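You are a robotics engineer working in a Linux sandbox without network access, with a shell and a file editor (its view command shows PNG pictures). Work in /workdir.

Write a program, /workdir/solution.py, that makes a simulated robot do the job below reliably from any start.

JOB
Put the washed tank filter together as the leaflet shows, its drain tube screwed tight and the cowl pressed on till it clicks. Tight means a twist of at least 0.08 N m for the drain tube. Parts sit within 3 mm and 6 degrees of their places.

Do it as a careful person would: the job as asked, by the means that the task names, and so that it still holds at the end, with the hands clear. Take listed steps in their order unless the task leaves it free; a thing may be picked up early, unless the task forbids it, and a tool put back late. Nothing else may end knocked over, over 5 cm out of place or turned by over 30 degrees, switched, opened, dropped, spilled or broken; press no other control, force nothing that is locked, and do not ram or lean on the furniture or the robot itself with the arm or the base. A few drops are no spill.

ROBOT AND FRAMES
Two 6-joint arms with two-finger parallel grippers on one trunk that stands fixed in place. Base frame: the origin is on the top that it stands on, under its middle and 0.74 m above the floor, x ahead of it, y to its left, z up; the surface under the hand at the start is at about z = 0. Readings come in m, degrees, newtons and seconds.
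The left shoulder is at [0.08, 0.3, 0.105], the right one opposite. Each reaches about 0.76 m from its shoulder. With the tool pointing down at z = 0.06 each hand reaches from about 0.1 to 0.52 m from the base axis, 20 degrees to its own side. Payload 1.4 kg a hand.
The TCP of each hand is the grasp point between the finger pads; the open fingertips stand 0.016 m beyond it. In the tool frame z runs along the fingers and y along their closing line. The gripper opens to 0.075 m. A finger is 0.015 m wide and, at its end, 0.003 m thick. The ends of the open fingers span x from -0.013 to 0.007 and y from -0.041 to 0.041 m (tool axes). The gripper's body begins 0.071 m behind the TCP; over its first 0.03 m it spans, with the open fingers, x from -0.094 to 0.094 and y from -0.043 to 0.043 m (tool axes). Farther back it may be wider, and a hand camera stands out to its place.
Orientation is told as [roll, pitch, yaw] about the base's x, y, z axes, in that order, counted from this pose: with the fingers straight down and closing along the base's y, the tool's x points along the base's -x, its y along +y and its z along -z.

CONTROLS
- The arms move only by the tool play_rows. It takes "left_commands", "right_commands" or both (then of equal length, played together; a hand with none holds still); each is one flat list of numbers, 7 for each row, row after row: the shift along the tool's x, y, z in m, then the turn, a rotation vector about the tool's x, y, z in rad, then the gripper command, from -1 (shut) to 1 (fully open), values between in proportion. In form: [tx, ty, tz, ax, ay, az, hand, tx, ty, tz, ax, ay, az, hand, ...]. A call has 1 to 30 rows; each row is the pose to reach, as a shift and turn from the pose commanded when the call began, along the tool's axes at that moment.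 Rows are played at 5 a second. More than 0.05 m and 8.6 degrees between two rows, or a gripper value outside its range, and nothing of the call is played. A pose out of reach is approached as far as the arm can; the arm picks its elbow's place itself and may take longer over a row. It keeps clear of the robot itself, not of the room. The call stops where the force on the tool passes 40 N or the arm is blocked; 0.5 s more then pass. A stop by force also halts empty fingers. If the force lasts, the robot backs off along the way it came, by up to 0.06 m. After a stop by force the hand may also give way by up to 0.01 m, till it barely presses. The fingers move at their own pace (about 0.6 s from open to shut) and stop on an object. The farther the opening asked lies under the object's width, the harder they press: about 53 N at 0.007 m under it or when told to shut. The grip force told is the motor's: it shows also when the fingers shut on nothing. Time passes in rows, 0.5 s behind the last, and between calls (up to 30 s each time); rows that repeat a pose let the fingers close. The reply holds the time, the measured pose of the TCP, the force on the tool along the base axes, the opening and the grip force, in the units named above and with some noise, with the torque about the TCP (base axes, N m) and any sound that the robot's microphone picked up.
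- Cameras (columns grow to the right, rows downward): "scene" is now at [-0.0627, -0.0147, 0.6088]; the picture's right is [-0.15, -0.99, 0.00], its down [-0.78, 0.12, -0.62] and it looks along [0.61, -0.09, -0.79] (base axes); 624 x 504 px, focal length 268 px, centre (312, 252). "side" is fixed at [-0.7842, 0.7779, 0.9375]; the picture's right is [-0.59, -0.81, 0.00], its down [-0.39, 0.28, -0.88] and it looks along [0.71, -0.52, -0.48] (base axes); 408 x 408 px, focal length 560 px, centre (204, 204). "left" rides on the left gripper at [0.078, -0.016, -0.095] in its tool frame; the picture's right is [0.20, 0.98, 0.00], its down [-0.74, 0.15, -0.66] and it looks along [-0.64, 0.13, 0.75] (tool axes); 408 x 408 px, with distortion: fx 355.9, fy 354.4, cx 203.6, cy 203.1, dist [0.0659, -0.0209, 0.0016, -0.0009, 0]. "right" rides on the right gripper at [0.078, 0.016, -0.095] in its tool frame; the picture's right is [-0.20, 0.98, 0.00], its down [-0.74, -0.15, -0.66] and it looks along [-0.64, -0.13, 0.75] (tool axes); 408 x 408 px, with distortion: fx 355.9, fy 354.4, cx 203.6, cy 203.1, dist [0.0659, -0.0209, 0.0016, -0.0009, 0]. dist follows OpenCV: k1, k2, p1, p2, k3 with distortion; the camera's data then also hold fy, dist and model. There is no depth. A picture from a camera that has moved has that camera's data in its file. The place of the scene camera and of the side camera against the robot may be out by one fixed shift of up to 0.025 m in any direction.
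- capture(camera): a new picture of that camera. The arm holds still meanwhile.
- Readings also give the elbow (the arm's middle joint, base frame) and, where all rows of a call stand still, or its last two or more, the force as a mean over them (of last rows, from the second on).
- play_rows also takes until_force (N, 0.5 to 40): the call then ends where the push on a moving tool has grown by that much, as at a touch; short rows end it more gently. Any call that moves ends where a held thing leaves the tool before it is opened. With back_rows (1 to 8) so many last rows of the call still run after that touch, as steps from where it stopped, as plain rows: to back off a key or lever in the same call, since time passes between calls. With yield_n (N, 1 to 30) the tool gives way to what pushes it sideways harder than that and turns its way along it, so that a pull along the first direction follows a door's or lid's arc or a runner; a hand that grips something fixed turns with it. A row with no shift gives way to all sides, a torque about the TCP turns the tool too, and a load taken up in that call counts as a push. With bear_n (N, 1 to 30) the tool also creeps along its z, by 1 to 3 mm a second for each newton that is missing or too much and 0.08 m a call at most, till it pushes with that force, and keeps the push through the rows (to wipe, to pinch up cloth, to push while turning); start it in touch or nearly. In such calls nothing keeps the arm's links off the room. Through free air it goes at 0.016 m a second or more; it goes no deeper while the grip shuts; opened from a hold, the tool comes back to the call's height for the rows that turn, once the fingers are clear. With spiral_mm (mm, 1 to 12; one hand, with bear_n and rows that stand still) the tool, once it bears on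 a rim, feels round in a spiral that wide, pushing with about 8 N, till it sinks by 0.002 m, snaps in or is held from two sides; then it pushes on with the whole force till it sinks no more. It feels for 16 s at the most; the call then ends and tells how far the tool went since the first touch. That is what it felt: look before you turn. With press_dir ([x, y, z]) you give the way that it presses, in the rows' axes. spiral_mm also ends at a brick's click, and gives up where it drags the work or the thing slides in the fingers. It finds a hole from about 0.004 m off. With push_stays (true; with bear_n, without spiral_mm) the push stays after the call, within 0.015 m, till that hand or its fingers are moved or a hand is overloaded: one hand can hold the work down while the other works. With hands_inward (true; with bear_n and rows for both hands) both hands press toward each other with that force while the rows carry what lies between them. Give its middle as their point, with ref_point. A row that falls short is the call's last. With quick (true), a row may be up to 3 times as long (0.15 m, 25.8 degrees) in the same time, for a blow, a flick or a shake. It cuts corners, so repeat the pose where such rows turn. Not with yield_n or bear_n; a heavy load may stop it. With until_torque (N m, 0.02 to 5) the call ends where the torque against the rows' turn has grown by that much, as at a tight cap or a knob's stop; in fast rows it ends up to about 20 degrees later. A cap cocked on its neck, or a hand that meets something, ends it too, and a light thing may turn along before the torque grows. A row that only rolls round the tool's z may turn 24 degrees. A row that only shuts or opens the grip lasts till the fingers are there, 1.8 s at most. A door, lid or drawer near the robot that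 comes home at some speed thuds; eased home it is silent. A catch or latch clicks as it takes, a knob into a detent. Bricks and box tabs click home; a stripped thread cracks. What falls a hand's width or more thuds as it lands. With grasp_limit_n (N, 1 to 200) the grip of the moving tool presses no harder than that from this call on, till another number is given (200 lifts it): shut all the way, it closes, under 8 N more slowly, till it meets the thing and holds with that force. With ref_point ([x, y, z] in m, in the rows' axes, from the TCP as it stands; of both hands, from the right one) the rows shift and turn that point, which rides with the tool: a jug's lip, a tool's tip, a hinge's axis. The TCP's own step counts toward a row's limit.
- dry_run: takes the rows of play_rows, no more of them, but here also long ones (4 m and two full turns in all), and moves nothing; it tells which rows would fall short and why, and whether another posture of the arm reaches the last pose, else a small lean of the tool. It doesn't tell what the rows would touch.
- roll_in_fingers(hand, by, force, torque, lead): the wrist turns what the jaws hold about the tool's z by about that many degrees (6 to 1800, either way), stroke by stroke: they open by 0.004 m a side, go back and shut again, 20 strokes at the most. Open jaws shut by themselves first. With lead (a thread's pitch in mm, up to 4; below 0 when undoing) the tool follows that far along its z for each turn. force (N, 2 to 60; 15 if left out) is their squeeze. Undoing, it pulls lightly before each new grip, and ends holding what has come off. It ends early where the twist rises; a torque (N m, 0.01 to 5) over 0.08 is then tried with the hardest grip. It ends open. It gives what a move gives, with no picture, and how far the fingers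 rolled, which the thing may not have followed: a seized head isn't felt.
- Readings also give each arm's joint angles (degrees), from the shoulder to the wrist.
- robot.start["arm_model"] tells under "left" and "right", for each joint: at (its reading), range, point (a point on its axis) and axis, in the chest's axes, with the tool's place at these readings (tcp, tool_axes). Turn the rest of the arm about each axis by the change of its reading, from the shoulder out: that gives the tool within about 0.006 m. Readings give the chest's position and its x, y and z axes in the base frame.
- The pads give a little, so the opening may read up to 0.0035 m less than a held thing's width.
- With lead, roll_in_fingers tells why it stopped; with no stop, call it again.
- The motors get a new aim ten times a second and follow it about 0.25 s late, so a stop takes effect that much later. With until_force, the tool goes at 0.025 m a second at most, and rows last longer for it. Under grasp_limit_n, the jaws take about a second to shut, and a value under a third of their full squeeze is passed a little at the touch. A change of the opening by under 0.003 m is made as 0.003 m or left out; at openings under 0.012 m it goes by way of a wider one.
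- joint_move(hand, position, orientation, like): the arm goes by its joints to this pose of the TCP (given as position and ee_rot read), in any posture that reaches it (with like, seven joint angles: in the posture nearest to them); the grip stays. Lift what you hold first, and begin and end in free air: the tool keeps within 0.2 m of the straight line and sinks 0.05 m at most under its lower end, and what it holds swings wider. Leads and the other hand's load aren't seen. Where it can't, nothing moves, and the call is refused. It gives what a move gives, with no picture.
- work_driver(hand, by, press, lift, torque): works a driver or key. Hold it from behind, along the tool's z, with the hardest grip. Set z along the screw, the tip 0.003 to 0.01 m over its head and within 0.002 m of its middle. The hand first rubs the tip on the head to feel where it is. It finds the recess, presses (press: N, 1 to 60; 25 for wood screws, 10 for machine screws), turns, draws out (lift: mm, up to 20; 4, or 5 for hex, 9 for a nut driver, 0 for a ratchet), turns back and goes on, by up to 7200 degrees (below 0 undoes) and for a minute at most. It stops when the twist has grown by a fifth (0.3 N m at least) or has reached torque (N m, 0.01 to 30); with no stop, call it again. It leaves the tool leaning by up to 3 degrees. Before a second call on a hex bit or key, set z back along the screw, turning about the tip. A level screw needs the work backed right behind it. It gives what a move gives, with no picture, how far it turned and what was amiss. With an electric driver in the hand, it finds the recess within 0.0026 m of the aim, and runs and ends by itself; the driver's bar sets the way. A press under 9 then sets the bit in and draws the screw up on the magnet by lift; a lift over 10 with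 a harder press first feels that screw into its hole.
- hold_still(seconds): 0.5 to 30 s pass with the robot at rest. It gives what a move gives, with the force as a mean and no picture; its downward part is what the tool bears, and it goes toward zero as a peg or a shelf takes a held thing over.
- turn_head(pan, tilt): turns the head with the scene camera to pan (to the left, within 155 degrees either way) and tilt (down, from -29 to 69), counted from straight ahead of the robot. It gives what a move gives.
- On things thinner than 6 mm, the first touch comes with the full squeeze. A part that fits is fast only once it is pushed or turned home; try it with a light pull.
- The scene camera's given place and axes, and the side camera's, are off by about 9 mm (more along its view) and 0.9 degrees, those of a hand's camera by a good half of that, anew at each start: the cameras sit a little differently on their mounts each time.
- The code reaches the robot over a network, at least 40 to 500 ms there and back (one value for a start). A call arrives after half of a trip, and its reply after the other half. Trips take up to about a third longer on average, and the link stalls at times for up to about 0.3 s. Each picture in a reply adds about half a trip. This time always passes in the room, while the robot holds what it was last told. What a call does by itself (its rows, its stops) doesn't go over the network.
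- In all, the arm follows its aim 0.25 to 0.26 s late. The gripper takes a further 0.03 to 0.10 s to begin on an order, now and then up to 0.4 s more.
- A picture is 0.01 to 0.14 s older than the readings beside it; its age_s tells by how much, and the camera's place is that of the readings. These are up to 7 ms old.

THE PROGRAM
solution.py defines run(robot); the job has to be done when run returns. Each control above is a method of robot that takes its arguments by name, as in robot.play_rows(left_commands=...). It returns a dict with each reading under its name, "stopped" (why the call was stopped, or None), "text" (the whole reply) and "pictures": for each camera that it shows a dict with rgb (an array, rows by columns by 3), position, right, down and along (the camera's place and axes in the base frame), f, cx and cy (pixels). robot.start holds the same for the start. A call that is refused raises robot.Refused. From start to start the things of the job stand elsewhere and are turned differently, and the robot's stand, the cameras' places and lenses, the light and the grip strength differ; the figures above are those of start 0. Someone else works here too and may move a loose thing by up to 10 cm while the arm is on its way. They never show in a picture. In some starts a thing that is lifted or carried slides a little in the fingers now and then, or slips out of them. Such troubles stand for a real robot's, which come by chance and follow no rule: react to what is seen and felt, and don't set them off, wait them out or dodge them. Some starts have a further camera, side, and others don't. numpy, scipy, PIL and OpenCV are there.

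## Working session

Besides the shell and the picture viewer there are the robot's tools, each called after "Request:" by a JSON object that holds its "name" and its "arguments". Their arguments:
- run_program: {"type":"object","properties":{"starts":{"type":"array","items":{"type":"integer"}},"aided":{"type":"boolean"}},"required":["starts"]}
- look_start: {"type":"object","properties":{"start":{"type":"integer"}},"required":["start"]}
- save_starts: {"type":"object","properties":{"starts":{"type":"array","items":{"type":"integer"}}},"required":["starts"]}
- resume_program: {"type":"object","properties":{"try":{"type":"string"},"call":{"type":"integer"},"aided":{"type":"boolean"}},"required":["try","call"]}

Start 0 reads:
clock: 0.0
left_position: [0.3964, 0.2967, 0.1168]
left_ee_rot: [-0.3, 0.9, -0.1]
left_ft_force: [-0.3, 0.3, -0.2]
left_wrist_torque: [-0.03, 0.0, -0.02]
left_finger_gap: 0.0749
left_grip_force: 0.0
left_joint angles: [0.4, 25.1, 0.0, 75.8, 79.9, 89.7, 0.3]
left_elbow: [0.192, 0.2989, 0.3439]
right_position: [0.3962, -0.2968, 0.1218]
right_ee_rot: [0.3, 1.6, 0.1]
right_ft_force: [-0.7, -0.1, -0.1]
right_wrist_torque: [-0.03, -0.01, 0.01]
right_finger_gap: 0.0749
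right_grip_force: 0.0
right_joint angles: [0.4, 25.9, 0.0, 73.7, 82.0, 89.7, 0.3]
right_elbow: [0.1949, -0.299, 0.343]
chest position: [0.0, 0.0002, 0.1052]
chest axes: [[1.0, 0.0, 0.0], [0.0, 1.0, 0.0], [0.0, 0.0, 1.0]]
head pan, tilt: [-8.6, 52.0]
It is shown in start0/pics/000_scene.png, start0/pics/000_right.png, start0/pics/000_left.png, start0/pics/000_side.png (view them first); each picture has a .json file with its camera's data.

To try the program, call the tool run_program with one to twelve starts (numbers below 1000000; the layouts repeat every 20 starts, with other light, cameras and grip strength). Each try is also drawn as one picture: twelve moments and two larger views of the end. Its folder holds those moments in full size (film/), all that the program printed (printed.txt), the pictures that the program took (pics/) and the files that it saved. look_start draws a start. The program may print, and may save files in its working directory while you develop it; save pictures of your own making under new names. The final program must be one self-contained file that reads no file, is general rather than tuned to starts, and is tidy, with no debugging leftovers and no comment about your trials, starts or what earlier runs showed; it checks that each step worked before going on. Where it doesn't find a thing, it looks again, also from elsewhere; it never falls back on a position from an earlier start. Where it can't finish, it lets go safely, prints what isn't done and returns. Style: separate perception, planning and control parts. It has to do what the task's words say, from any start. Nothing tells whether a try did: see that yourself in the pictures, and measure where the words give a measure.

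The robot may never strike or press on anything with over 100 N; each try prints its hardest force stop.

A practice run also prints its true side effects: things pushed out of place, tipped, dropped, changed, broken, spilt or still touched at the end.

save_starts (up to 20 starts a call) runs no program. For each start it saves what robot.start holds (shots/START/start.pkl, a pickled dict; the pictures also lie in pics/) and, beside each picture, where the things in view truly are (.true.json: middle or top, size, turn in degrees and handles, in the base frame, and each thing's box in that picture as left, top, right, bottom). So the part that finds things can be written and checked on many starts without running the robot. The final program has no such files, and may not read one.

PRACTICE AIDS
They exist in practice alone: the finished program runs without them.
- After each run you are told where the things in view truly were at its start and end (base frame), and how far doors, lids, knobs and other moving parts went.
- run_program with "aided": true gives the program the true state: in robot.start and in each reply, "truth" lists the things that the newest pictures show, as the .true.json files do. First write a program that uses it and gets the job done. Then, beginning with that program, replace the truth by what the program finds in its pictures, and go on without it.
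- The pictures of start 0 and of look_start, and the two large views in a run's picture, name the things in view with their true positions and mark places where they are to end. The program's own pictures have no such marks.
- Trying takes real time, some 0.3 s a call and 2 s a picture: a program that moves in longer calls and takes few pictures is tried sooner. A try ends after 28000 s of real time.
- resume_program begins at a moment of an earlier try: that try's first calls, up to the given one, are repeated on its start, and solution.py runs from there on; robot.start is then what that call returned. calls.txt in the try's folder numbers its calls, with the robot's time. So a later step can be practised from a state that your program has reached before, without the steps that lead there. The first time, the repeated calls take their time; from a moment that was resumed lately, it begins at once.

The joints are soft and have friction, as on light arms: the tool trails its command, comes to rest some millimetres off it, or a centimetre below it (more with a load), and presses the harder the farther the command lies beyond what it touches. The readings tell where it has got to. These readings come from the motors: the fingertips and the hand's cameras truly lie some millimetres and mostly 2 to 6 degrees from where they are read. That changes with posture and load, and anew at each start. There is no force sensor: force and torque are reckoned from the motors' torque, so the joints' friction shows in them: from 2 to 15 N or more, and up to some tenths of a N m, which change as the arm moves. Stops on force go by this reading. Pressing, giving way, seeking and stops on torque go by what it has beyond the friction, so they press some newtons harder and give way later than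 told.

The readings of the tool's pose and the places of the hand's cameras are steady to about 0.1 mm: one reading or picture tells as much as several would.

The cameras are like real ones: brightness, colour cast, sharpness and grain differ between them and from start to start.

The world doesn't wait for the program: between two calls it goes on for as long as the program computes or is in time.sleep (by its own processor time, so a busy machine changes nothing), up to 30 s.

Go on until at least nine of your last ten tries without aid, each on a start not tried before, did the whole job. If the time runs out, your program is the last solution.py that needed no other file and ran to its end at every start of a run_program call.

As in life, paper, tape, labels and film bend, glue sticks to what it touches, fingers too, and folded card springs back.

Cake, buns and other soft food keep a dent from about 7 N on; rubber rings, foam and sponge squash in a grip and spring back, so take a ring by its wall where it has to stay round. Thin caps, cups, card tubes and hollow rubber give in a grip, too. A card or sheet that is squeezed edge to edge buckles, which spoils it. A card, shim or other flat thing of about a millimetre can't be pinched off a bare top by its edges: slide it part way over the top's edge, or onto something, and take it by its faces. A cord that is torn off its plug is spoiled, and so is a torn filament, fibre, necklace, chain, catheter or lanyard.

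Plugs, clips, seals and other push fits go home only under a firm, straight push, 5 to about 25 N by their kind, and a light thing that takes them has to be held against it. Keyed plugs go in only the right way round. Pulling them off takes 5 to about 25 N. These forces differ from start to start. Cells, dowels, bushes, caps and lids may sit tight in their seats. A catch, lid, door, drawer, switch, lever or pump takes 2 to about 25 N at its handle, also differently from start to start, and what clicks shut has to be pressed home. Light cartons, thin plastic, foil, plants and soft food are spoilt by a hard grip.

```bash
cd /workdir; ls -laR . | head -80; cat start0/pics/*.json
```

```text
.:
total 16
drwxr-xr-x  4 agent agent 4096 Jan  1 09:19 .
drwxr-xr-x 22 root  root  4096 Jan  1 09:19 ..
drwxr-xr-x  2 agent agent 4096 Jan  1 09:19 pics
drwxr-xr-x  3 agent agent 4096 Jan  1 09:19 start0

./pics:
total 8
drwxr-xr-x 2 agent agent 4096 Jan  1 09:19 .
drwxr-xr-x 4 agent agent 4096 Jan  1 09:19 ..

./start0:
total 12
drwxr-xr-x 3 agent agent 4096 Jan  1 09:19 .
drwxr-xr-x 4 agent agent 4096 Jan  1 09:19 ..
drwxr-xr-x 2 agent agent 4096 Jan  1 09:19 pics

./start0/pics:
total 1104
drwxr-xr-x 2 agent agent   4096 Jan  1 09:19 .
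drwxr-xr-x 3 agent agent   4096 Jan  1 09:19 ..
-rw-r--r-- 1 agent agent    278 Jan  1  1970 000_left.json
-rw-r--r-- 1 agent agent 231321 Jan  1  1970 000_left.png
-rw-r--r-- 1 agent agent    279 Jan  1  1970 000_right.json
-rw-r--r-- 1 agent agent 160996 Jan  1  1970 000_right.png
-rw-r--r-- 1 agent agent    201 Jan  1  1970 000_scene.json
-rw-r--r-- 1 agent agent 494796 Jan  1  1970 000_scene.png
-rw-r--r-- 1 agent agent    199 Jan  1  1970 000_side.json
-rw-r--r-- 1 agent agent 211632 Jan  1  1970 000_side.png
{"position": [0.3208, 0.2805, 0.2123], "right": [-0.2023, 0.9793, -0.0014], "down": [0.7487, 0.1556, 0.6443], "along": [0.6313, 0.1293, -0.7647], "f": 355.9, "cx": 203.6, "cy": 203.1, "fy": 354.4, "dist": [0.0659, -0.0209, 0.0016, -0.0009, 0], "model": "radial", "age_s": 0.044}{"position": [0.3214, -0.2811, 0.2187], "right": [0.2016, 0.9795, -0.0015], "down": [0.757, -0.1549, 0.6348], "along": [0.6216, -0.1291, -0.7727], "f": 355.9, "cx": 203.6, "cy": 203.1, "fy": 354.4, "dist": [0.0659, -0.0209, 0.0016, -0.0009, 0], "model": "radial", "age_s": 0.034}{"position": [-0.0627, -0.0147, 0.6088], "right": [-0.1489, -0.9889, 0.0], "down": [-0.7788, 0.1173, -0.6162], "along": [0.6094, -0.0917, -0.7876], "f": 267.6, "cx": 312.0, "cy": 252.0, "age_s": 0.038}{"position": [-0.7842, 0.7779, 0.9375], "right": [-0.5927, -0.8054, 0.0], "down": [-0.3856, 0.2838, -0.8779], "along": [0.7071, -0.5204, -0.4788], "f": 560.5, "cx": 204.0, "cy": 204.0, "age_s": 0.04}
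```

View /workdir/start0/pics/000_scene.png

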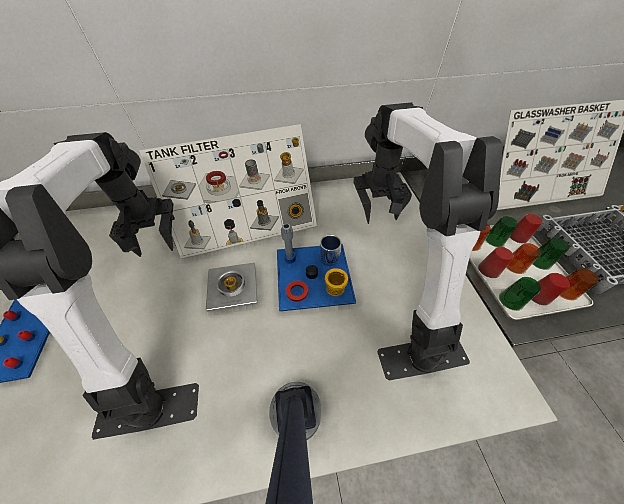

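View /workdir/start0/pics/000_right.png

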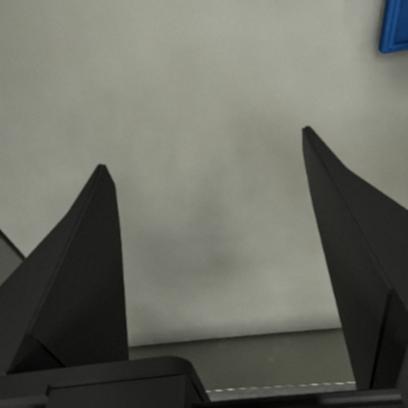

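View /workdir/start0/pics/000_left.png

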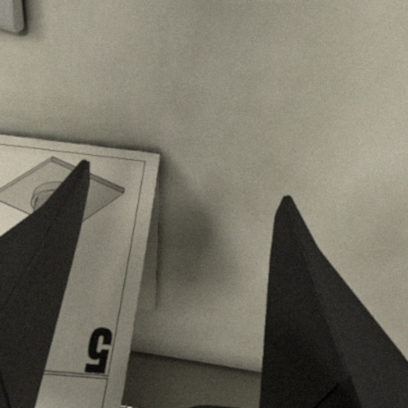

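View /workdir/start0/pics/000_side.png

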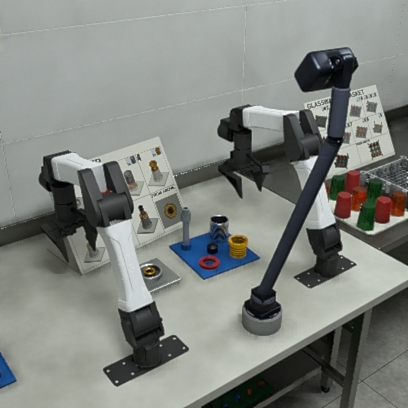

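Request:
{"name": "look_start", "arguments": {"start": 0}}

```text
clock: 0.0
left_position: [0.3964, 0.2967, 0.1168]
left_ee_rot: [-0.3, 0.9, -0.1]
left_ft_force: [-0.3, 0.3, -0.2]
left_wrist_torque: [-0.03, 0.0, -0.02]
left_finger_gap: 0.0749
left_grip_force: 0.0
left_joint angles: [0.4, 25.1, 0.0, 75.8, 79.9, 89.7, 0.3]
left_elbow: [0.192, 0.2989, 0.3439]
right_position: [0.3962, -0.2968, 0.1218]
right_ee_rot: [0.3, 1.6, 0.1]
right_ft_force: [-0.7, -0.1, -0.1]
right_wrist_torque: [-0.03, -0.01, 0.01]
right_finger_gap: 0.0749
right_grip_force: 0.0
right_joint angles: [0.4, 25.9, 0.0, 73.7, 82.0, 89.7, 0.3]
right_elbow: [0.1949, -0.299, 0.343]
chest position: [0.0, 0.0002, 0.1052]
chest axes: [[1.0, 0.0, 0.0], [0.0, 1.0, 0.0], [0.0, 0.0, 1.0]]
head pan, tilt: [-8.6, 52.0]
pictures: runs/001_start0/pics/000_scene.png, runs/001_start0/pics/000_right.png, runs/001_start0/pics/000_left.png, runs/001_start0/pics/000_side.png
```

Request:
{"name": "save_starts", "arguments": {"starts": [0,1,2,3,4,5,6,7,8,9,10,11,12,13,14,15,16,17,18,19]}}

```text
shots/0: start.pkl, 
shots/1: start.pkl, 
shots/2: start.pkl, 
shots/3: start.pkl, 
shots/4: start.pkl, 
shots/5: start.pkl, pics/000_scene.true.json, pics/000_right.true.json, pics/000_left.true.json, pics/000_side.true.json
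shots/6: start.pkl, 
shots/7: start.pkl, 
shots/8: start.pkl, 
shots/9: start.pkl, 
shots/10: start.pkl, 
shots/11: start.pkl, 
shots/12: start.pkl, 
shots/13: start.pkl, 
shots/14: start.pkl, 
shots/15: start.pkl, 
shots/16: start.pkl, 
shots/17: start.pkl, 
shots/18: start.pkl, 
shots/19: start.pkl, 
```

```bash
cd /workdir; ls -R shots | head -120; ls -R runs; cat shots/5/pics/000_scene.true.json; python3 -c "
import pickle
d=pickle.load(open('shots/0/start.pkl','rb'))
for k,v in d.items():
    if k!='pictures': print(k,':',v)
print({k:{a:(b if a!='rgb' else b.shape) for a,b in v.items()} for k,v in d['pictures'].items()})
"; nproc; free -g; python3 -c "import cv2,scipy,numpy,sys;print(cv2.__version__,scipy.__version__,numpy.__version__,sys.version)"; pip list 2>/dev/null
```

```text
shots:
0
1
10
11
12
13
14
15
16
17
18
19
2
3
4
5
6
7
8
9

shots/0:
pics
start.pkl

shots/0/pics:
000_left.json
000_left.png
000_right.json
000_right.png
000_scene.json
000_scene.png
000_side.json
000_side.png

shots/1:
pics
start.pkl

shots/1/pics:
000_left.json
000_left.png
000_right.json
000_right.png
000_scene.json
000_scene.png
000_side.json
000_side.png

shots/10:
pics
start.pkl

shots/10/pics:
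000_left.json
000_left.png
000_right.json
000_right.png
000_scene.json
000_scene.png
000_side.json
000_side.png

shots/11:
pics
start.pkl

shots/11/pics:
000_left.json
000_left.png
000_right.json
000_right.png
000_scene.json
000_scene.png
000_side.json
000_side.png

shots/12:
pics
start.pkl

shots/12/pics:
000_left.json
000_left.png
000_right.json
000_right.png
000_scene.json
000_scene.png
000_side.json
000_side.png

shots/13:
pics
start.pkl

shots/13/pics:
000_left.json
000_left.png
000_right.json
000_right.png
000_scene.json
000_scene.png
000_side.json
000_side.png

shots/14:
pics
start.pkl

shots/14/pics:
000_left.json
000_left.png
000_right.json
000_right.png
000_scene.json
000_scene.png
000_side.json
000_side.png

runs:
001_start0

runs/001_start0:
pics

runs/001_start0/pics:
000_left.json
000_left.png
000_right.json
000_right.png
000_scene.json
000_scene.png
000_side.json
000_side.png
{"time_s": 0.0, "things": [{"name": "sump seal", "centre": [0.273, -0.03, 0.013], "size": [0.058, 0.058, 0.01], "yaw": 90.0, "tilt": 0, "foot_top_z": [0.008, 0.018], "box": [351, 328, 376, 353]}, {"name": "mesh filter", "centre": [0.375, -0.132, 0.043], "size": [0.058, 0.058, 0.07], "yaw": 90.0, "tilt": 0, "foot_top_z": [0.008, 0.078], "box": [395, 289, 427, 324]}, {"name": "crumb basket", "centre": [0.273, -0.132, 0.034], "size": [0.058, 0.058, 0.051], "yaw": 90.0, "tilt": 0, "foot_top_z": [0.008, 0.059], "box": [396, 329, 426, 361]}, {"name": "drain tube", "centre": [0.383, -0.018, 0.077], "size": [0.03, 0.03, 0.138], "yaw": 90.0, "tilt": 0, "foot_top_z": [0.008, 0.146], "box": [360, 267, 377, 302]}, {"name": "tube cowl", "centre": [0.325, -0.075, 0.021], "size": [0.034, 0.034, 0.026], "yaw": 90.0, "tilt": 0, "foot_top_z": [0.008, 0.034], "box": [376, 316, 392, 332]}, {"name": "filter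 sump", "centre": [0.325, 0.13, 0.014], "size": [0.13, 0.13, 0.028], "yaw": -90.0, "tilt": 0, "foot_top_z": [0.0, 0.028], "box": [274, 284, 333, 337]}, {"name": "blue filter board", "centre": [0.325, -0.08, 0.014], "size": [0.2, 0.2, 0.028], "yaw": -90.0, "tilt": 0, "foot_top_z": [0.0, 0.028], "box": [339, 287, 428, 378]}, {"name": "leaflet", "centre": [0.573, 0.089, 0.133], "size": [0.42, 0.193, 0.265], "yaw": -83.0, "tilt": 0, "foot_top_z": [0.0, 0.265], "box": [267, 160, 425, 277]}, {"name": "amber water glass", "centre": [0.348, -0.584, 0.041], "size": [0.058, 0.058, 0.074], "yaw": 90.0, "tilt": 180, "foot_top_z": [0.004, 0.078]}, {"name": "wash jet", "centre": [0.326, 0.6, 0.023], "size": [0.019, 0.019, 0.026], "yaw": 90.0, "tilt": 0, "foot_top_z": [0.01, 0.036], "box": [144, 266, 150, 274]}, {"name": "wash jet", "centre": [0.264, 0.6, 0.023], "size": [0.019, 0.019, 0.026], "yaw": 90.0, "tilt": 0, "foot_top_z": [0.01, 0.036], "box": [129, 283, 139, 292]}, {"name": "blue jet board", "centre": [0.295, 0.63, 0.01], "size": [0.125, 0.25, 0.019], "yaw": -90.0, "tilt": 0, "foot_top_z": [0.0, 0.019], "box": [83, 253, 155, 325]}, {"name": "wash jet", "centre": [0.202, 0.6, 0.023], "size": [0.019, 0.019, 0.026], "yaw": 90.0, "tilt": 0, "foot_top_z": [0.01, 0.036], "box": [112, 302, 123, 311]}, {"name": "wash jet", "centre": [0.326, 0.66, 0.023], "size": [0.019, 0.019, 0.026], "yaw": 90.0, "tilt": 0, "foot_top_z": [0.01, 0.036], "box": [126, 263, 135, 270]}, {"name": "green water glass", "centre": [0.152, -0.584, 0.044], "size": [0.058, 0.058, 0.08], "yaw": 90.0, "tilt": 180, "foot_top_z": [0.004, 0.084]}, {"name": "drive jet", "centre": [0.264, 0.66, 0.023], "size": [0.019, 0.019, 0.026], "yaw": 90.0, "tilt": 0, "foot_top_z": [0.01, 0.036], "box": [110, 279, 120, 287]}]}stopped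 : None
text : clock: 0.0
left_position: [0.3964, 0.2967, 0.1168]
left_ee_rot: [-0.3, 0.9, -0.1]
left_ft_force: [-0.3, 0.3, -0.2]
left_wrist_torque: [-0.03, 0.0, -0.02]
left_finger_gap: 0.0749
left_grip_force: 0.0
left_joint angles: [0.4, 25.1, 0.0, 75.8, 79.9, 89.7, 0.3]
left_elbow: [0.192, 0.2989, 0.3439]
right_position: [0.3962, -0.2968, 0.1218]
right_ee_rot: [0.3, 1.6, 0.1]
right_ft_force: [-0.7, -0.1, -0.1]
right_wrist_torque: [-0.03, -0.01, 0.01]
right_finger_gap: 0.0749
right_grip_force: 0.0
right_joint angles: [0.4, 25.9, 0.0, 73.7, 82.0, 89.7, 0.3]
right_elbow: [0.1949, -0.299, 0.343]
chest position: [0.0, 0.0002, 0.1052]
chest axes: [[1.0, 0.0, 0.0], [0.0, 1.0, 0.0], [0.0, 0.0, 1.0]]
head pan, tilt: [-8.6, 52.0]
clock : 0.0
left_position : [0.3964, 0.2967, 0.1168]
left_ee_rot : [-0.3, 0.9, -0.1]
left_ft_force : [-0.3, 0.3, -0.2]
left_wrist_torque : [-0.03, 0.0, -0.02]
left_finger_gap : 0.0749
left_grip_force : 0.0
left_joint angles : [0.4, 25.1, 0.0, 75.8, 79.9, 89.7, 0.3]
left_elbow : [0.192, 0.2989, 0.3439]
right_position : [0.3962, -0.2968, 0.1218]
right_ee_rot : [0.3, 1.6, 0.1]
right_ft_force : [-0.7, -0.1, -0.1]
right_wrist_torque : [-0.03, -0.01, 0.01]
right_finger_gap : 0.0749
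right_grip_force : 0.0
right_joint angles : [0.4, 25.9, 0.0, 73.7, 82.0, 89.7, 0.3]
right_elbow : [0.1949, -0.299, 0.343]
chest position : [0.0, 0.0002, 0.1052]
chest axes : [[1.0, 0.0, 0.0], [0.0, 1.0, 0.0], [0.0, 0.0, 1.0]]
head pan, tilt : [-8.6, 52.0]
arm_model : {'left': {'at': [0.4, 25.13, 0.0, 75.83, 79.9, 89.73, 0.33], 'range': [[-148.0, 173.0], [-88.0, 118.0], [0.0, 0.0], [2.0, 175.0], [-88.0, 88.0], [2.0, 178.0], [-118.0, 118.0]], 'point': [[0.06, 0.3, -0.0409], [0.08, 0.2998, 0.0], [0.08, 0.2998, 0.0], [0.1921, 0.2991, 0.239], [0.444, 0.2973, 0.2514], [0.4824, 0.2971, 0.1768], [0.4424, 0.2972, 0.1421]], 'axis': [[0.0, 0.0, -1.0], [0.0069, 1.0, 0.0], [0.0, 0.0, 0.0], [0.0069, 1.0, 0.0], [0.0069, 1.0, 0.0], [0.9999, -0.0069, -0.015], [0.0151, 0.0045, 0.9999]], 'slides': [False, False, False, False, False, False, False], 'tcp': [0.3964, 0.2967, 0.0118], 'tool_axes': [[-0.9999, 0.0012, 0.0151], [0.0011, 1.0, -0.0046], [-0.0151, -0.0045, -0.9999]]}, 'right': {'at': [0.37, 25.88, 0.0, 73.74, 81.98, 89.73, 0.3], 'range': [[-148.0, 173.0], [-88.0, 118.0], [0.0, 0.0], [2.0, 175.0], [-88.0, 88.0], [2.0, 178.0], [-118.0, 118.0]], 'point': [[0.06, -0.3, -0.0409], [0.08, -0.2998, 0.0], [0.08, -0.2998, 0.0], [0.1952, -0.2991, 0.2376], [0.4468, -0.2975, 0.2558], [0.4842, -0.2973, 0.1807], [0.4438, -0.2974, 0.1465]], 'axis': [[0.0, 0.0, 1.0], [-0.0064, 1.0, 0.0], [0.0, 0.0, 0.0], [-0.0064, 1.0, 0.0], [-0.0064, 1.0, 0.0], [-0.9996, -0.0064, 0.0278], [-0.0278, 0.0045, -0.9996]], 'slides': [False, False, False, False, False, False, False], 'tcp': [0.3961, -0.2968, 0.0168], 'tool_axes': [[-0.9996, -0.0011, 0.0278], [-0.001, 1.0, 0.0045], [-0.0278, 0.0045, -0.9996]]}}
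{'scene': {'position': array([-0.0627, -0.0147,  0.6088]), 'right': array([-0.1489, -0.9889,  0.    ]), 'down': array([-0.7788,  0.1173, -0.6162]), 'along': array([ 0.6094, -0.0917, -0.7876]), 'f': 267.6, 'cx': 312.0, 'cy': 252.0, 'age_s': 0.038, 'rgb': (504, 624, 3)}, 'right': {'position': array([ 0.3214, -0.2811,  0.2187]), 'right': array([ 0.2016,  0.9795, -0.0015]), 'down': array([ 0.757 , -0.1549,  0.6348]), 'along': array([ 0.6216, -0.1291, -0.7727]), 'f': 355.9, 'cx': 203.6, 'cy': 203.1, 'fy': 354.4, 'dist': array([ 0.0659, -0.0209,  0.0016, -0.0009,  0.    ]), 'model': 'radial', 'age_s': 0.034, 'rgb': (408, 408, 3)}, 'left': {'position': array([0.3208, 0.2805, 0.2123]), 'right': array([-0.2023,  0.9793, -0.0014]), 'down': array([0.7487, 0.1556, 0.6443]), 'along': array([ 0.6313,  0.1293, -0.7647]), 'f': 355.9, 'cx': 203.6, 'cy': 203.1, 'fy': 354.4, 'dist': array([ 0.0659, -0.0209,  0.0016, -0.0009,  0.    ]), 'model': 'radial', 'age_s': 0.044, 'rgb': (408, 408, 3)}, 'side': {'position': array([-0.7842,  0.7779,  0.9375]), 'right': array([-0.5927, -0.8054,  0.    ]), 'down': array([-0.3856,  0.2838, -0.8779]), 'along': array([ 0.7071, -0.5204, -0.4788]), 'f': 560.5, 'cx': 204.0, 'cy': 204.0, 'age_s': 0.04, 'rgb': (408, 408, 3)}}
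2
               total        used        free      shared  buff/cache   available
Mem:               3           0           3           0           0           3
Swap:              0           0           0
4.12.0 1.16.1 2.3.5 3.13.15 (main, Aug  5 2026, 12:25:43) [GCC 15.3.0]
```

View /workdir/runs/001_start0/pics/000_scene.png

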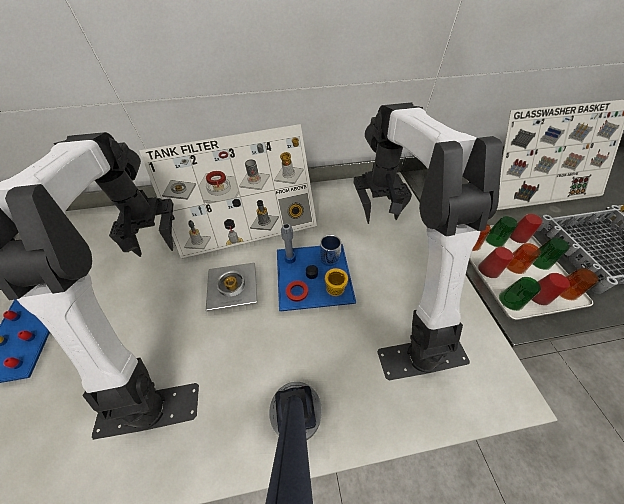

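```bash
cd /workdir; find shots -name "*.true.json"; ls shots/*/pics | grep -c side.png; cat > /tmp/m.py <<'E'
import cv2,numpy as np,pickle
ims=[]
for s in range(20):
    d=pickle.load(open(f'shots/{s}/start.pkl','rb'))
    p=d['pictures']['scene']
    print(s,d['head pan, tilt'],p['position'],p['f'],p['rgb'].shape,list(d['pictures']),d['left_position'],d['right_position'], d['chest position'], 'truth' in d)
    im=p['rgb'][:,:,::-1].copy()
    cv2.putText(im,str(s),(10,40),0,1.2,(0,0,255),2)
    ims.append(im)
for k in range(4):
    sub=ims[k*6:k*6+6]
    while len(sub)<6: sub.append(np.zeros_like(ims[0]))
    cv2.imwrite(f'/tmp/m{k}.png',np.vstack([np.hstack(sub[:3]),np.hstack(sub[3:])]))
E
python3 /tmp/m.py
```

```text
shots/5/pics/000_side.true.json
shots/5/pics/000_scene.true.json
shots/5/pics/000_right.true.json
shots/5/pics/000_left.true.json
20
0 [-8.6, 52.0] [-0.0627 -0.0147  0.6088] 267.6 (504, 624, 3) ['scene', 'right', 'left', 'side'] [0.3964, 0.2967, 0.1168] [0.3962, -0.2968, 0.1218] [0.0, 0.0002, 0.1052] False
1 [1.6, 59.4] [-0.0736  0.0024  0.5967] 241.1 (504, 624, 3) ['scene', 'right', 'left', 'side'] [0.3047, 0.2971, 0.1361] [0.3965, -0.2968, 0.1224] [-0.0001, -0.0, 0.105] False
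2 [-13.2, 61.3] [-0.0789 -0.019   0.5939] 305.1 (504, 624, 3) ['scene', 'right', 'left', 'side'] [0.3978, 0.2962, 0.1068] [0.3935, -0.2972, 0.1253] [-0.0, 0.0001, 0.1051] False
3 [3.2, 58.0] [-0.0713  0.005   0.5989] 247.3 (504, 624, 3) ['scene', 'right', 'left', 'side'] [0.3968, 0.2961, 0.1176] [0.3945, -0.2965, 0.1232] [0.0001, -0.0001, 0.105] False
4 [11.7, 66.0] [-0.0866  0.0152  0.5875] 235.3 (504, 624, 3) ['scene', 'right', 'left', 'side'] [0.3963, 0.2966, 0.1215] [0.3942, -0.2968, 0.1266] [-0.0001, -0.0001, 0.1049] False
5 [14.1, 46.9] [-0.0576  0.0258  0.6178] 264.6 (504, 624, 3) ['scene', 'right', 'left', 'side'] [0.3988, 0.2965, 0.1129] [0.397, -0.2968, 0.1219] [-0.0, -0.0002, 0.1051] False
6 [-15.6, 58.8] [-0.0756 -0.0236  0.5977] 269.4 (504, 624, 3) ['scene', 'right', 'left', 'side'] [0.3962, 0.2965, 0.1239] [0.3984, -0.2973, 0.1269] [-0.0, -0.0001, 0.105] False
7 [12.8, 63.9] [-0.0833  0.0175  0.5903] 269.9 (504, 624, 3) ['scene', 'right', 'left', 'side'] [0.3954, 0.2967, 0.1173] [0.3985, -0.2965, 0.1217] [0.0001, -0.0, 0.1049] False
8 [4.0, 57.1] [-0.0698  0.0063  0.6003] 238.6 (504, 624, 3) ['scene', 'right', 'left', 'side'] [0.3971, 0.2968, 0.1167] [0.3966, -0.297, 0.1216] [0.0002, 0.0001, 0.105] False
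9 [-20.7, 45.9] [-0.06   -0.0378  0.6198] 245.1 (504, 624, 3) ['scene', 'right', 'left', 'side'] [0.3968, 0.2965, 0.1096] [0.3982, -0.2968, 0.1208] [-0.0, 0.0, 0.1051] False
10 [2.4, 57.7] [-0.0706  0.0038  0.5994] 282.0 (504, 624, 3) ['scene', 'right', 'left', 'side'] [0.3964, 0.2966, 0.121] [0.3968, -0.297, 0.1221] [0.0001, 0.0001, 0.1049] False
11 [-15.0, 55.2] [-0.0698 -0.0242  0.6033] 293.1 (504, 624, 3) ['scene', 'right', 'left', 'side'] [0.3962, 0.2966, 0.1172] [0.3964, -0.2964, 0.1218] [0.0002, -0.0001, 0.105] False
12 [2.8, 57.8] [-0.0708  0.0043  0.5992] 298.7 (504, 624, 3) ['scene', 'right', 'left', 'side'] [0.3972, 0.2969, 0.1173] [0.3973, -0.2968, 0.1222] [-0.0001, 0.0001, 0.1051] False
13 [-5.9, 60.1] [-0.0751 -0.0087  0.5956] 252.1 (504, 624, 3) ['scene', 'right', 'left', 'side'] [0.3978, 0.2972, 0.1037] [0.3968, -0.297, 0.1223] [-0.0001, -0.0, 0.1049] False
14 [-4.8, 59.8] [-0.0744 -0.0073  0.5961] 269.6 (504, 624, 3) ['scene', 'right', 'left', 'side'] [0.3924, 0.2962, 0.1174] [0.3987, -0.2962, 0.1218] [0.0001, 0.0001, 0.1049] False
15 [-5.0, 53.9] [-0.0648 -0.0084  0.6055] 316.4 (504, 624, 3) ['scene', 'right', 'left', 'side'] [0.3968, 0.2967, 0.1174] [0.3976, -0.2968, 0.122] [0.0002, -0.0001, 0.105] False
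16 [-7.7, 52.0] [-0.0625 -0.0131  0.6087] 260.4 (504, 624, 3) ['scene', 'right', 'left', 'side'] [0.3975, 0.2965, 0.117] [0.3971, -0.2966, 0.1222] [-0.0001, 0.0001, 0.1049] False
17 [5.3, 57.1] [-0.0701  0.0084  0.6002] 270.3 (504, 624, 3) ['scene', 'right', 'left', 'side'] [0.3969, 0.297, 0.1169] [0.3973, -0.2966, 0.1222] [-0.0001, 0.0, 0.1049] False
18 [-2.2, 55.4] [-0.0669 -0.0036  0.6031] 283.4 (504, 624, 3) ['scene', 'right', 'left', 'side'] [0.3967, 0.2967, 0.129] [0.3942, -0.2967, 0.1263] [-0.0001, -0.0001, 0.1049] False
19 [-4.5, 56.0] [-0.0681 -0.0073  0.6021] 280.7 (504, 624, 3) ['scene', 'right', 'left', 'side'] [0.3982, 0.2972, 0.1239] [0.3971, -0.2966, 0.1222] [0.0, -0.0002, 0.105] False
```

View /tmp/m0.png

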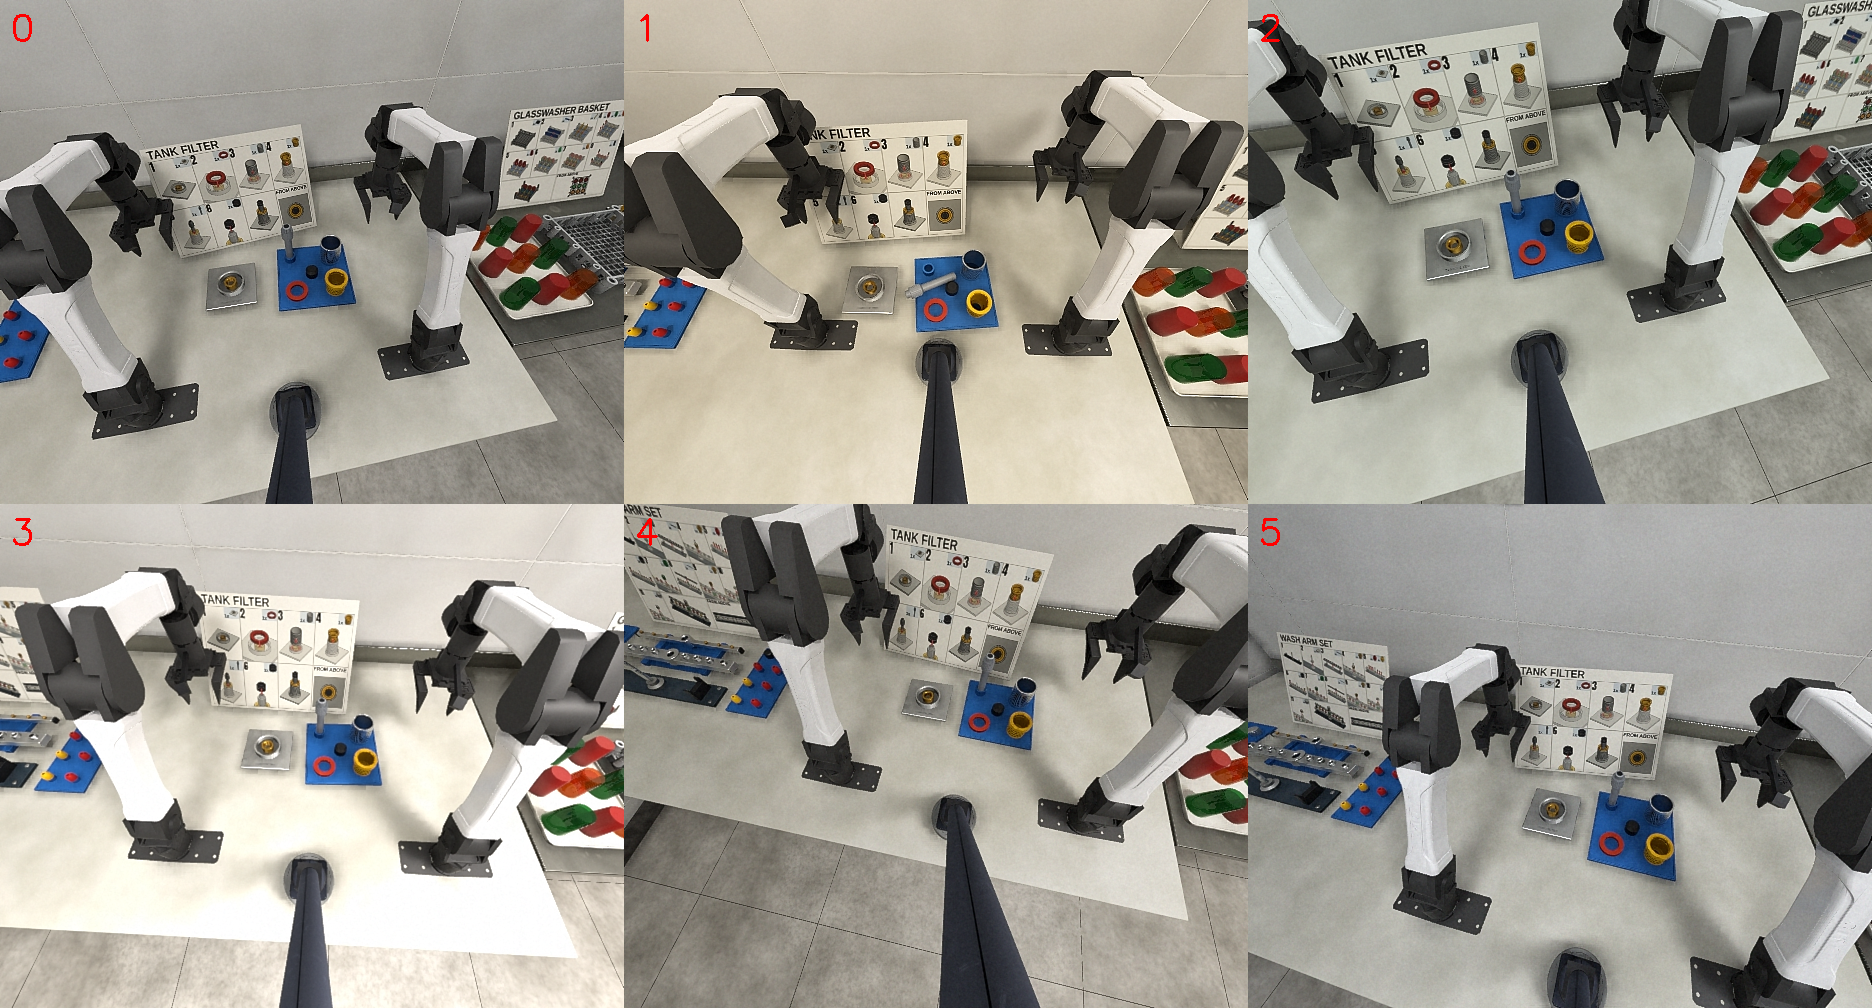

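View /tmp/m1.png

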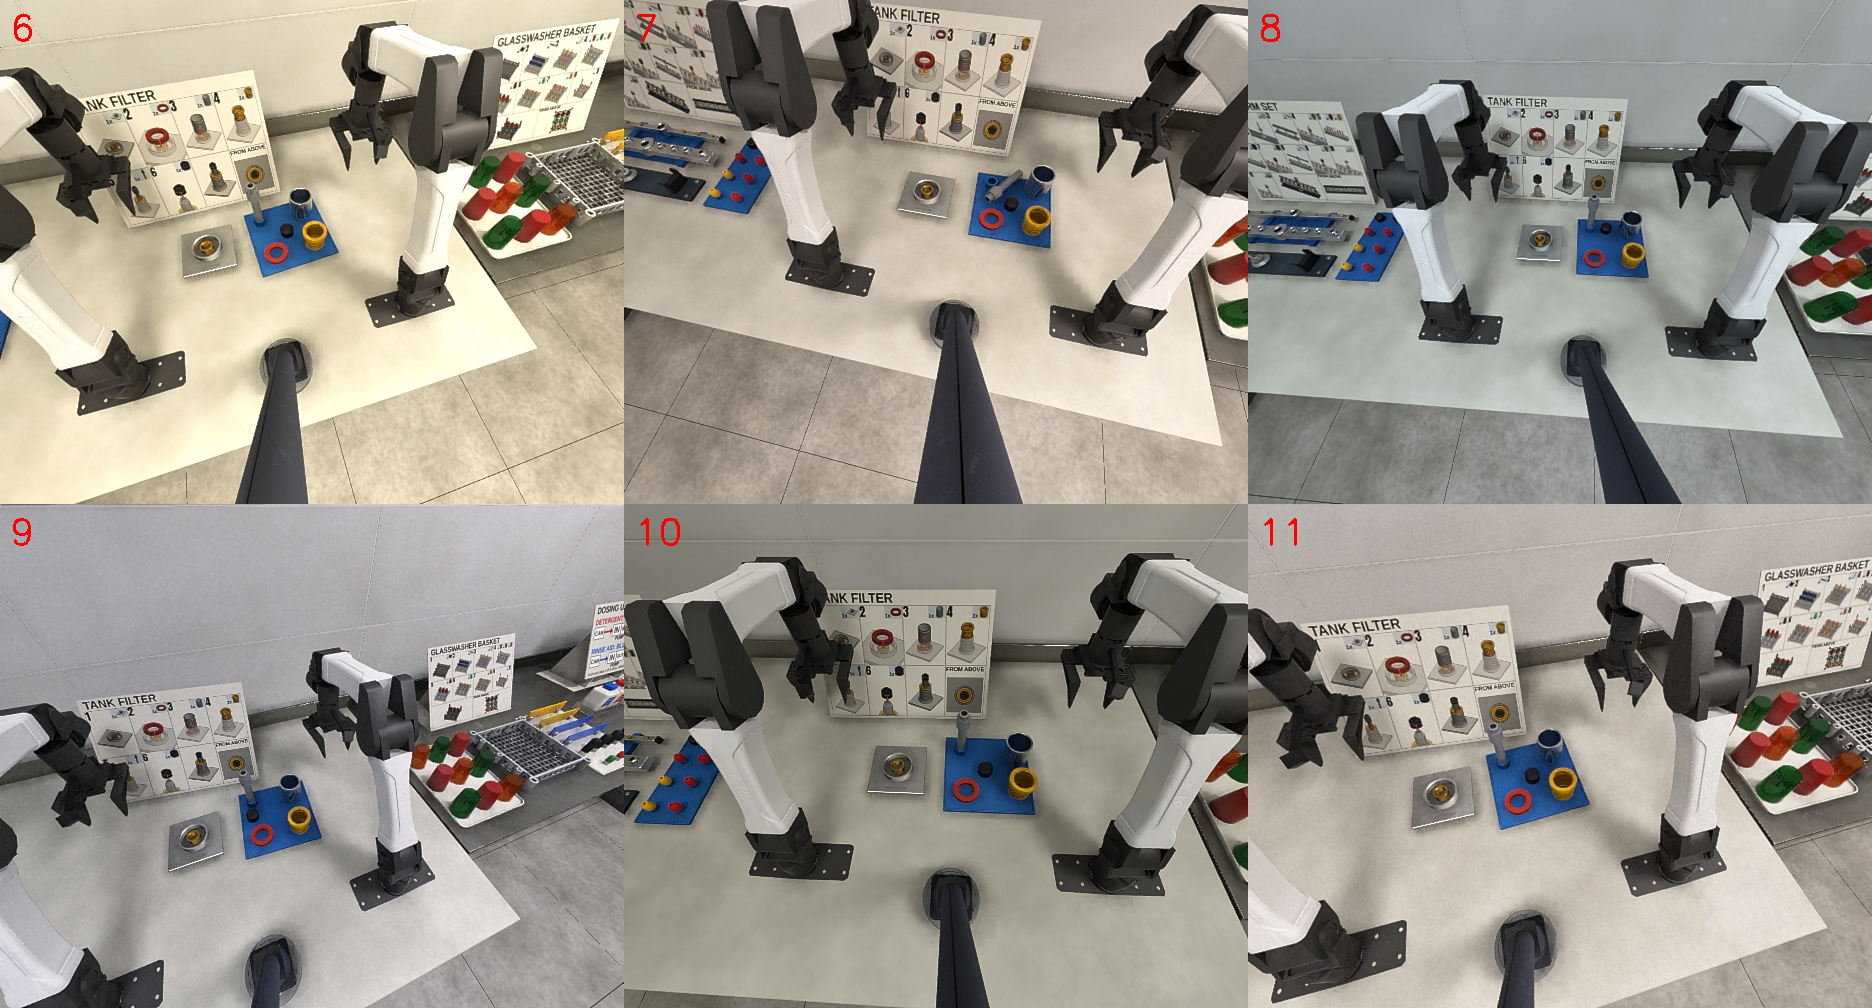

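View /tmp/m2.png

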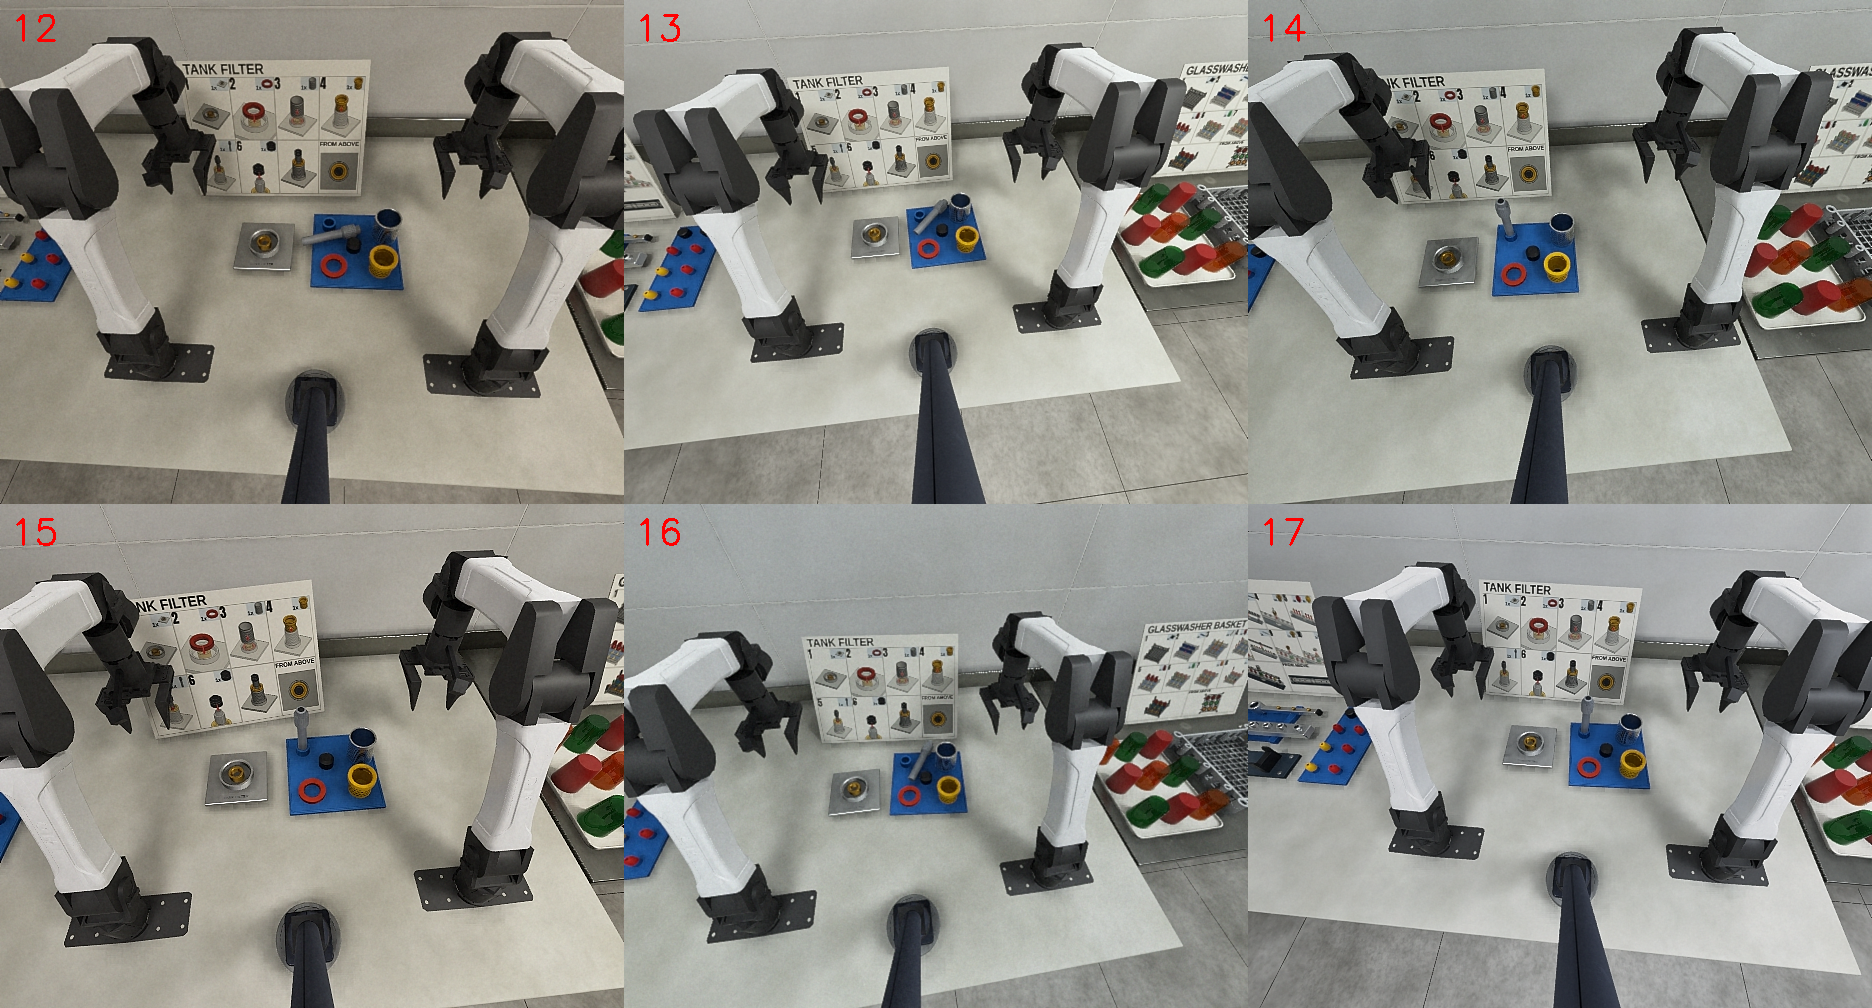

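```bash
cd /workdir; mkdir -p tools; cat > tools/crop.py <<'E'
import cv2,numpy as np,pickle,sys
def proj(c,P):
    d=np.array(P)-c['position']
    return c['cx']+c['f']*d@c['right']/(d@c['along']), c['cy']+c['f']*d@c['down']/(d@c['along'])
ims=[];ims2=[]
for s in range(20):
    d=pickle.load(open(f'shots/{s}/start.pkl','rb'))
    for name,L,h in (('scene',ims,60),('side',ims2,60)):
        p=d['pictures'][name]
        u,v=proj(p,[0.33,-0.06,0.04])
        im=cv2.getRectSubPix(p['rgb'][:,:,::-1].copy(),(2*h,2*h),(u,v))
        im=cv2.resize(im,None,fx=3.2,fy=3.2,interpolation=cv2.INTER_CUBIC)
        cv2.putText(im,str(s),(10,40),0,1.2,(0,0,255),2)
        L.append(im)
cv2.imwrite('/tmp/a.png',np.vstack([np.hstack(ims[i*5:i*5+5]) for i in range(4)]))
cv2.imwrite('/tmp/b.png',np.vstack([np.hstack(ims2[i*5:i*5+5]) for i in range(4)]))
d=pickle.load(open(f'shots/2/start.pkl','rb'))
cv2.imwrite('/tmp/c.png',cv2.resize(d['pictures']['scene']['rgb'][10:300,60:380,::-1],None,fx=4,fy=4,interpolation=cv2.INTER_CUBIC))
E
python3 tools/crop.py
```

```text
(no output)
```

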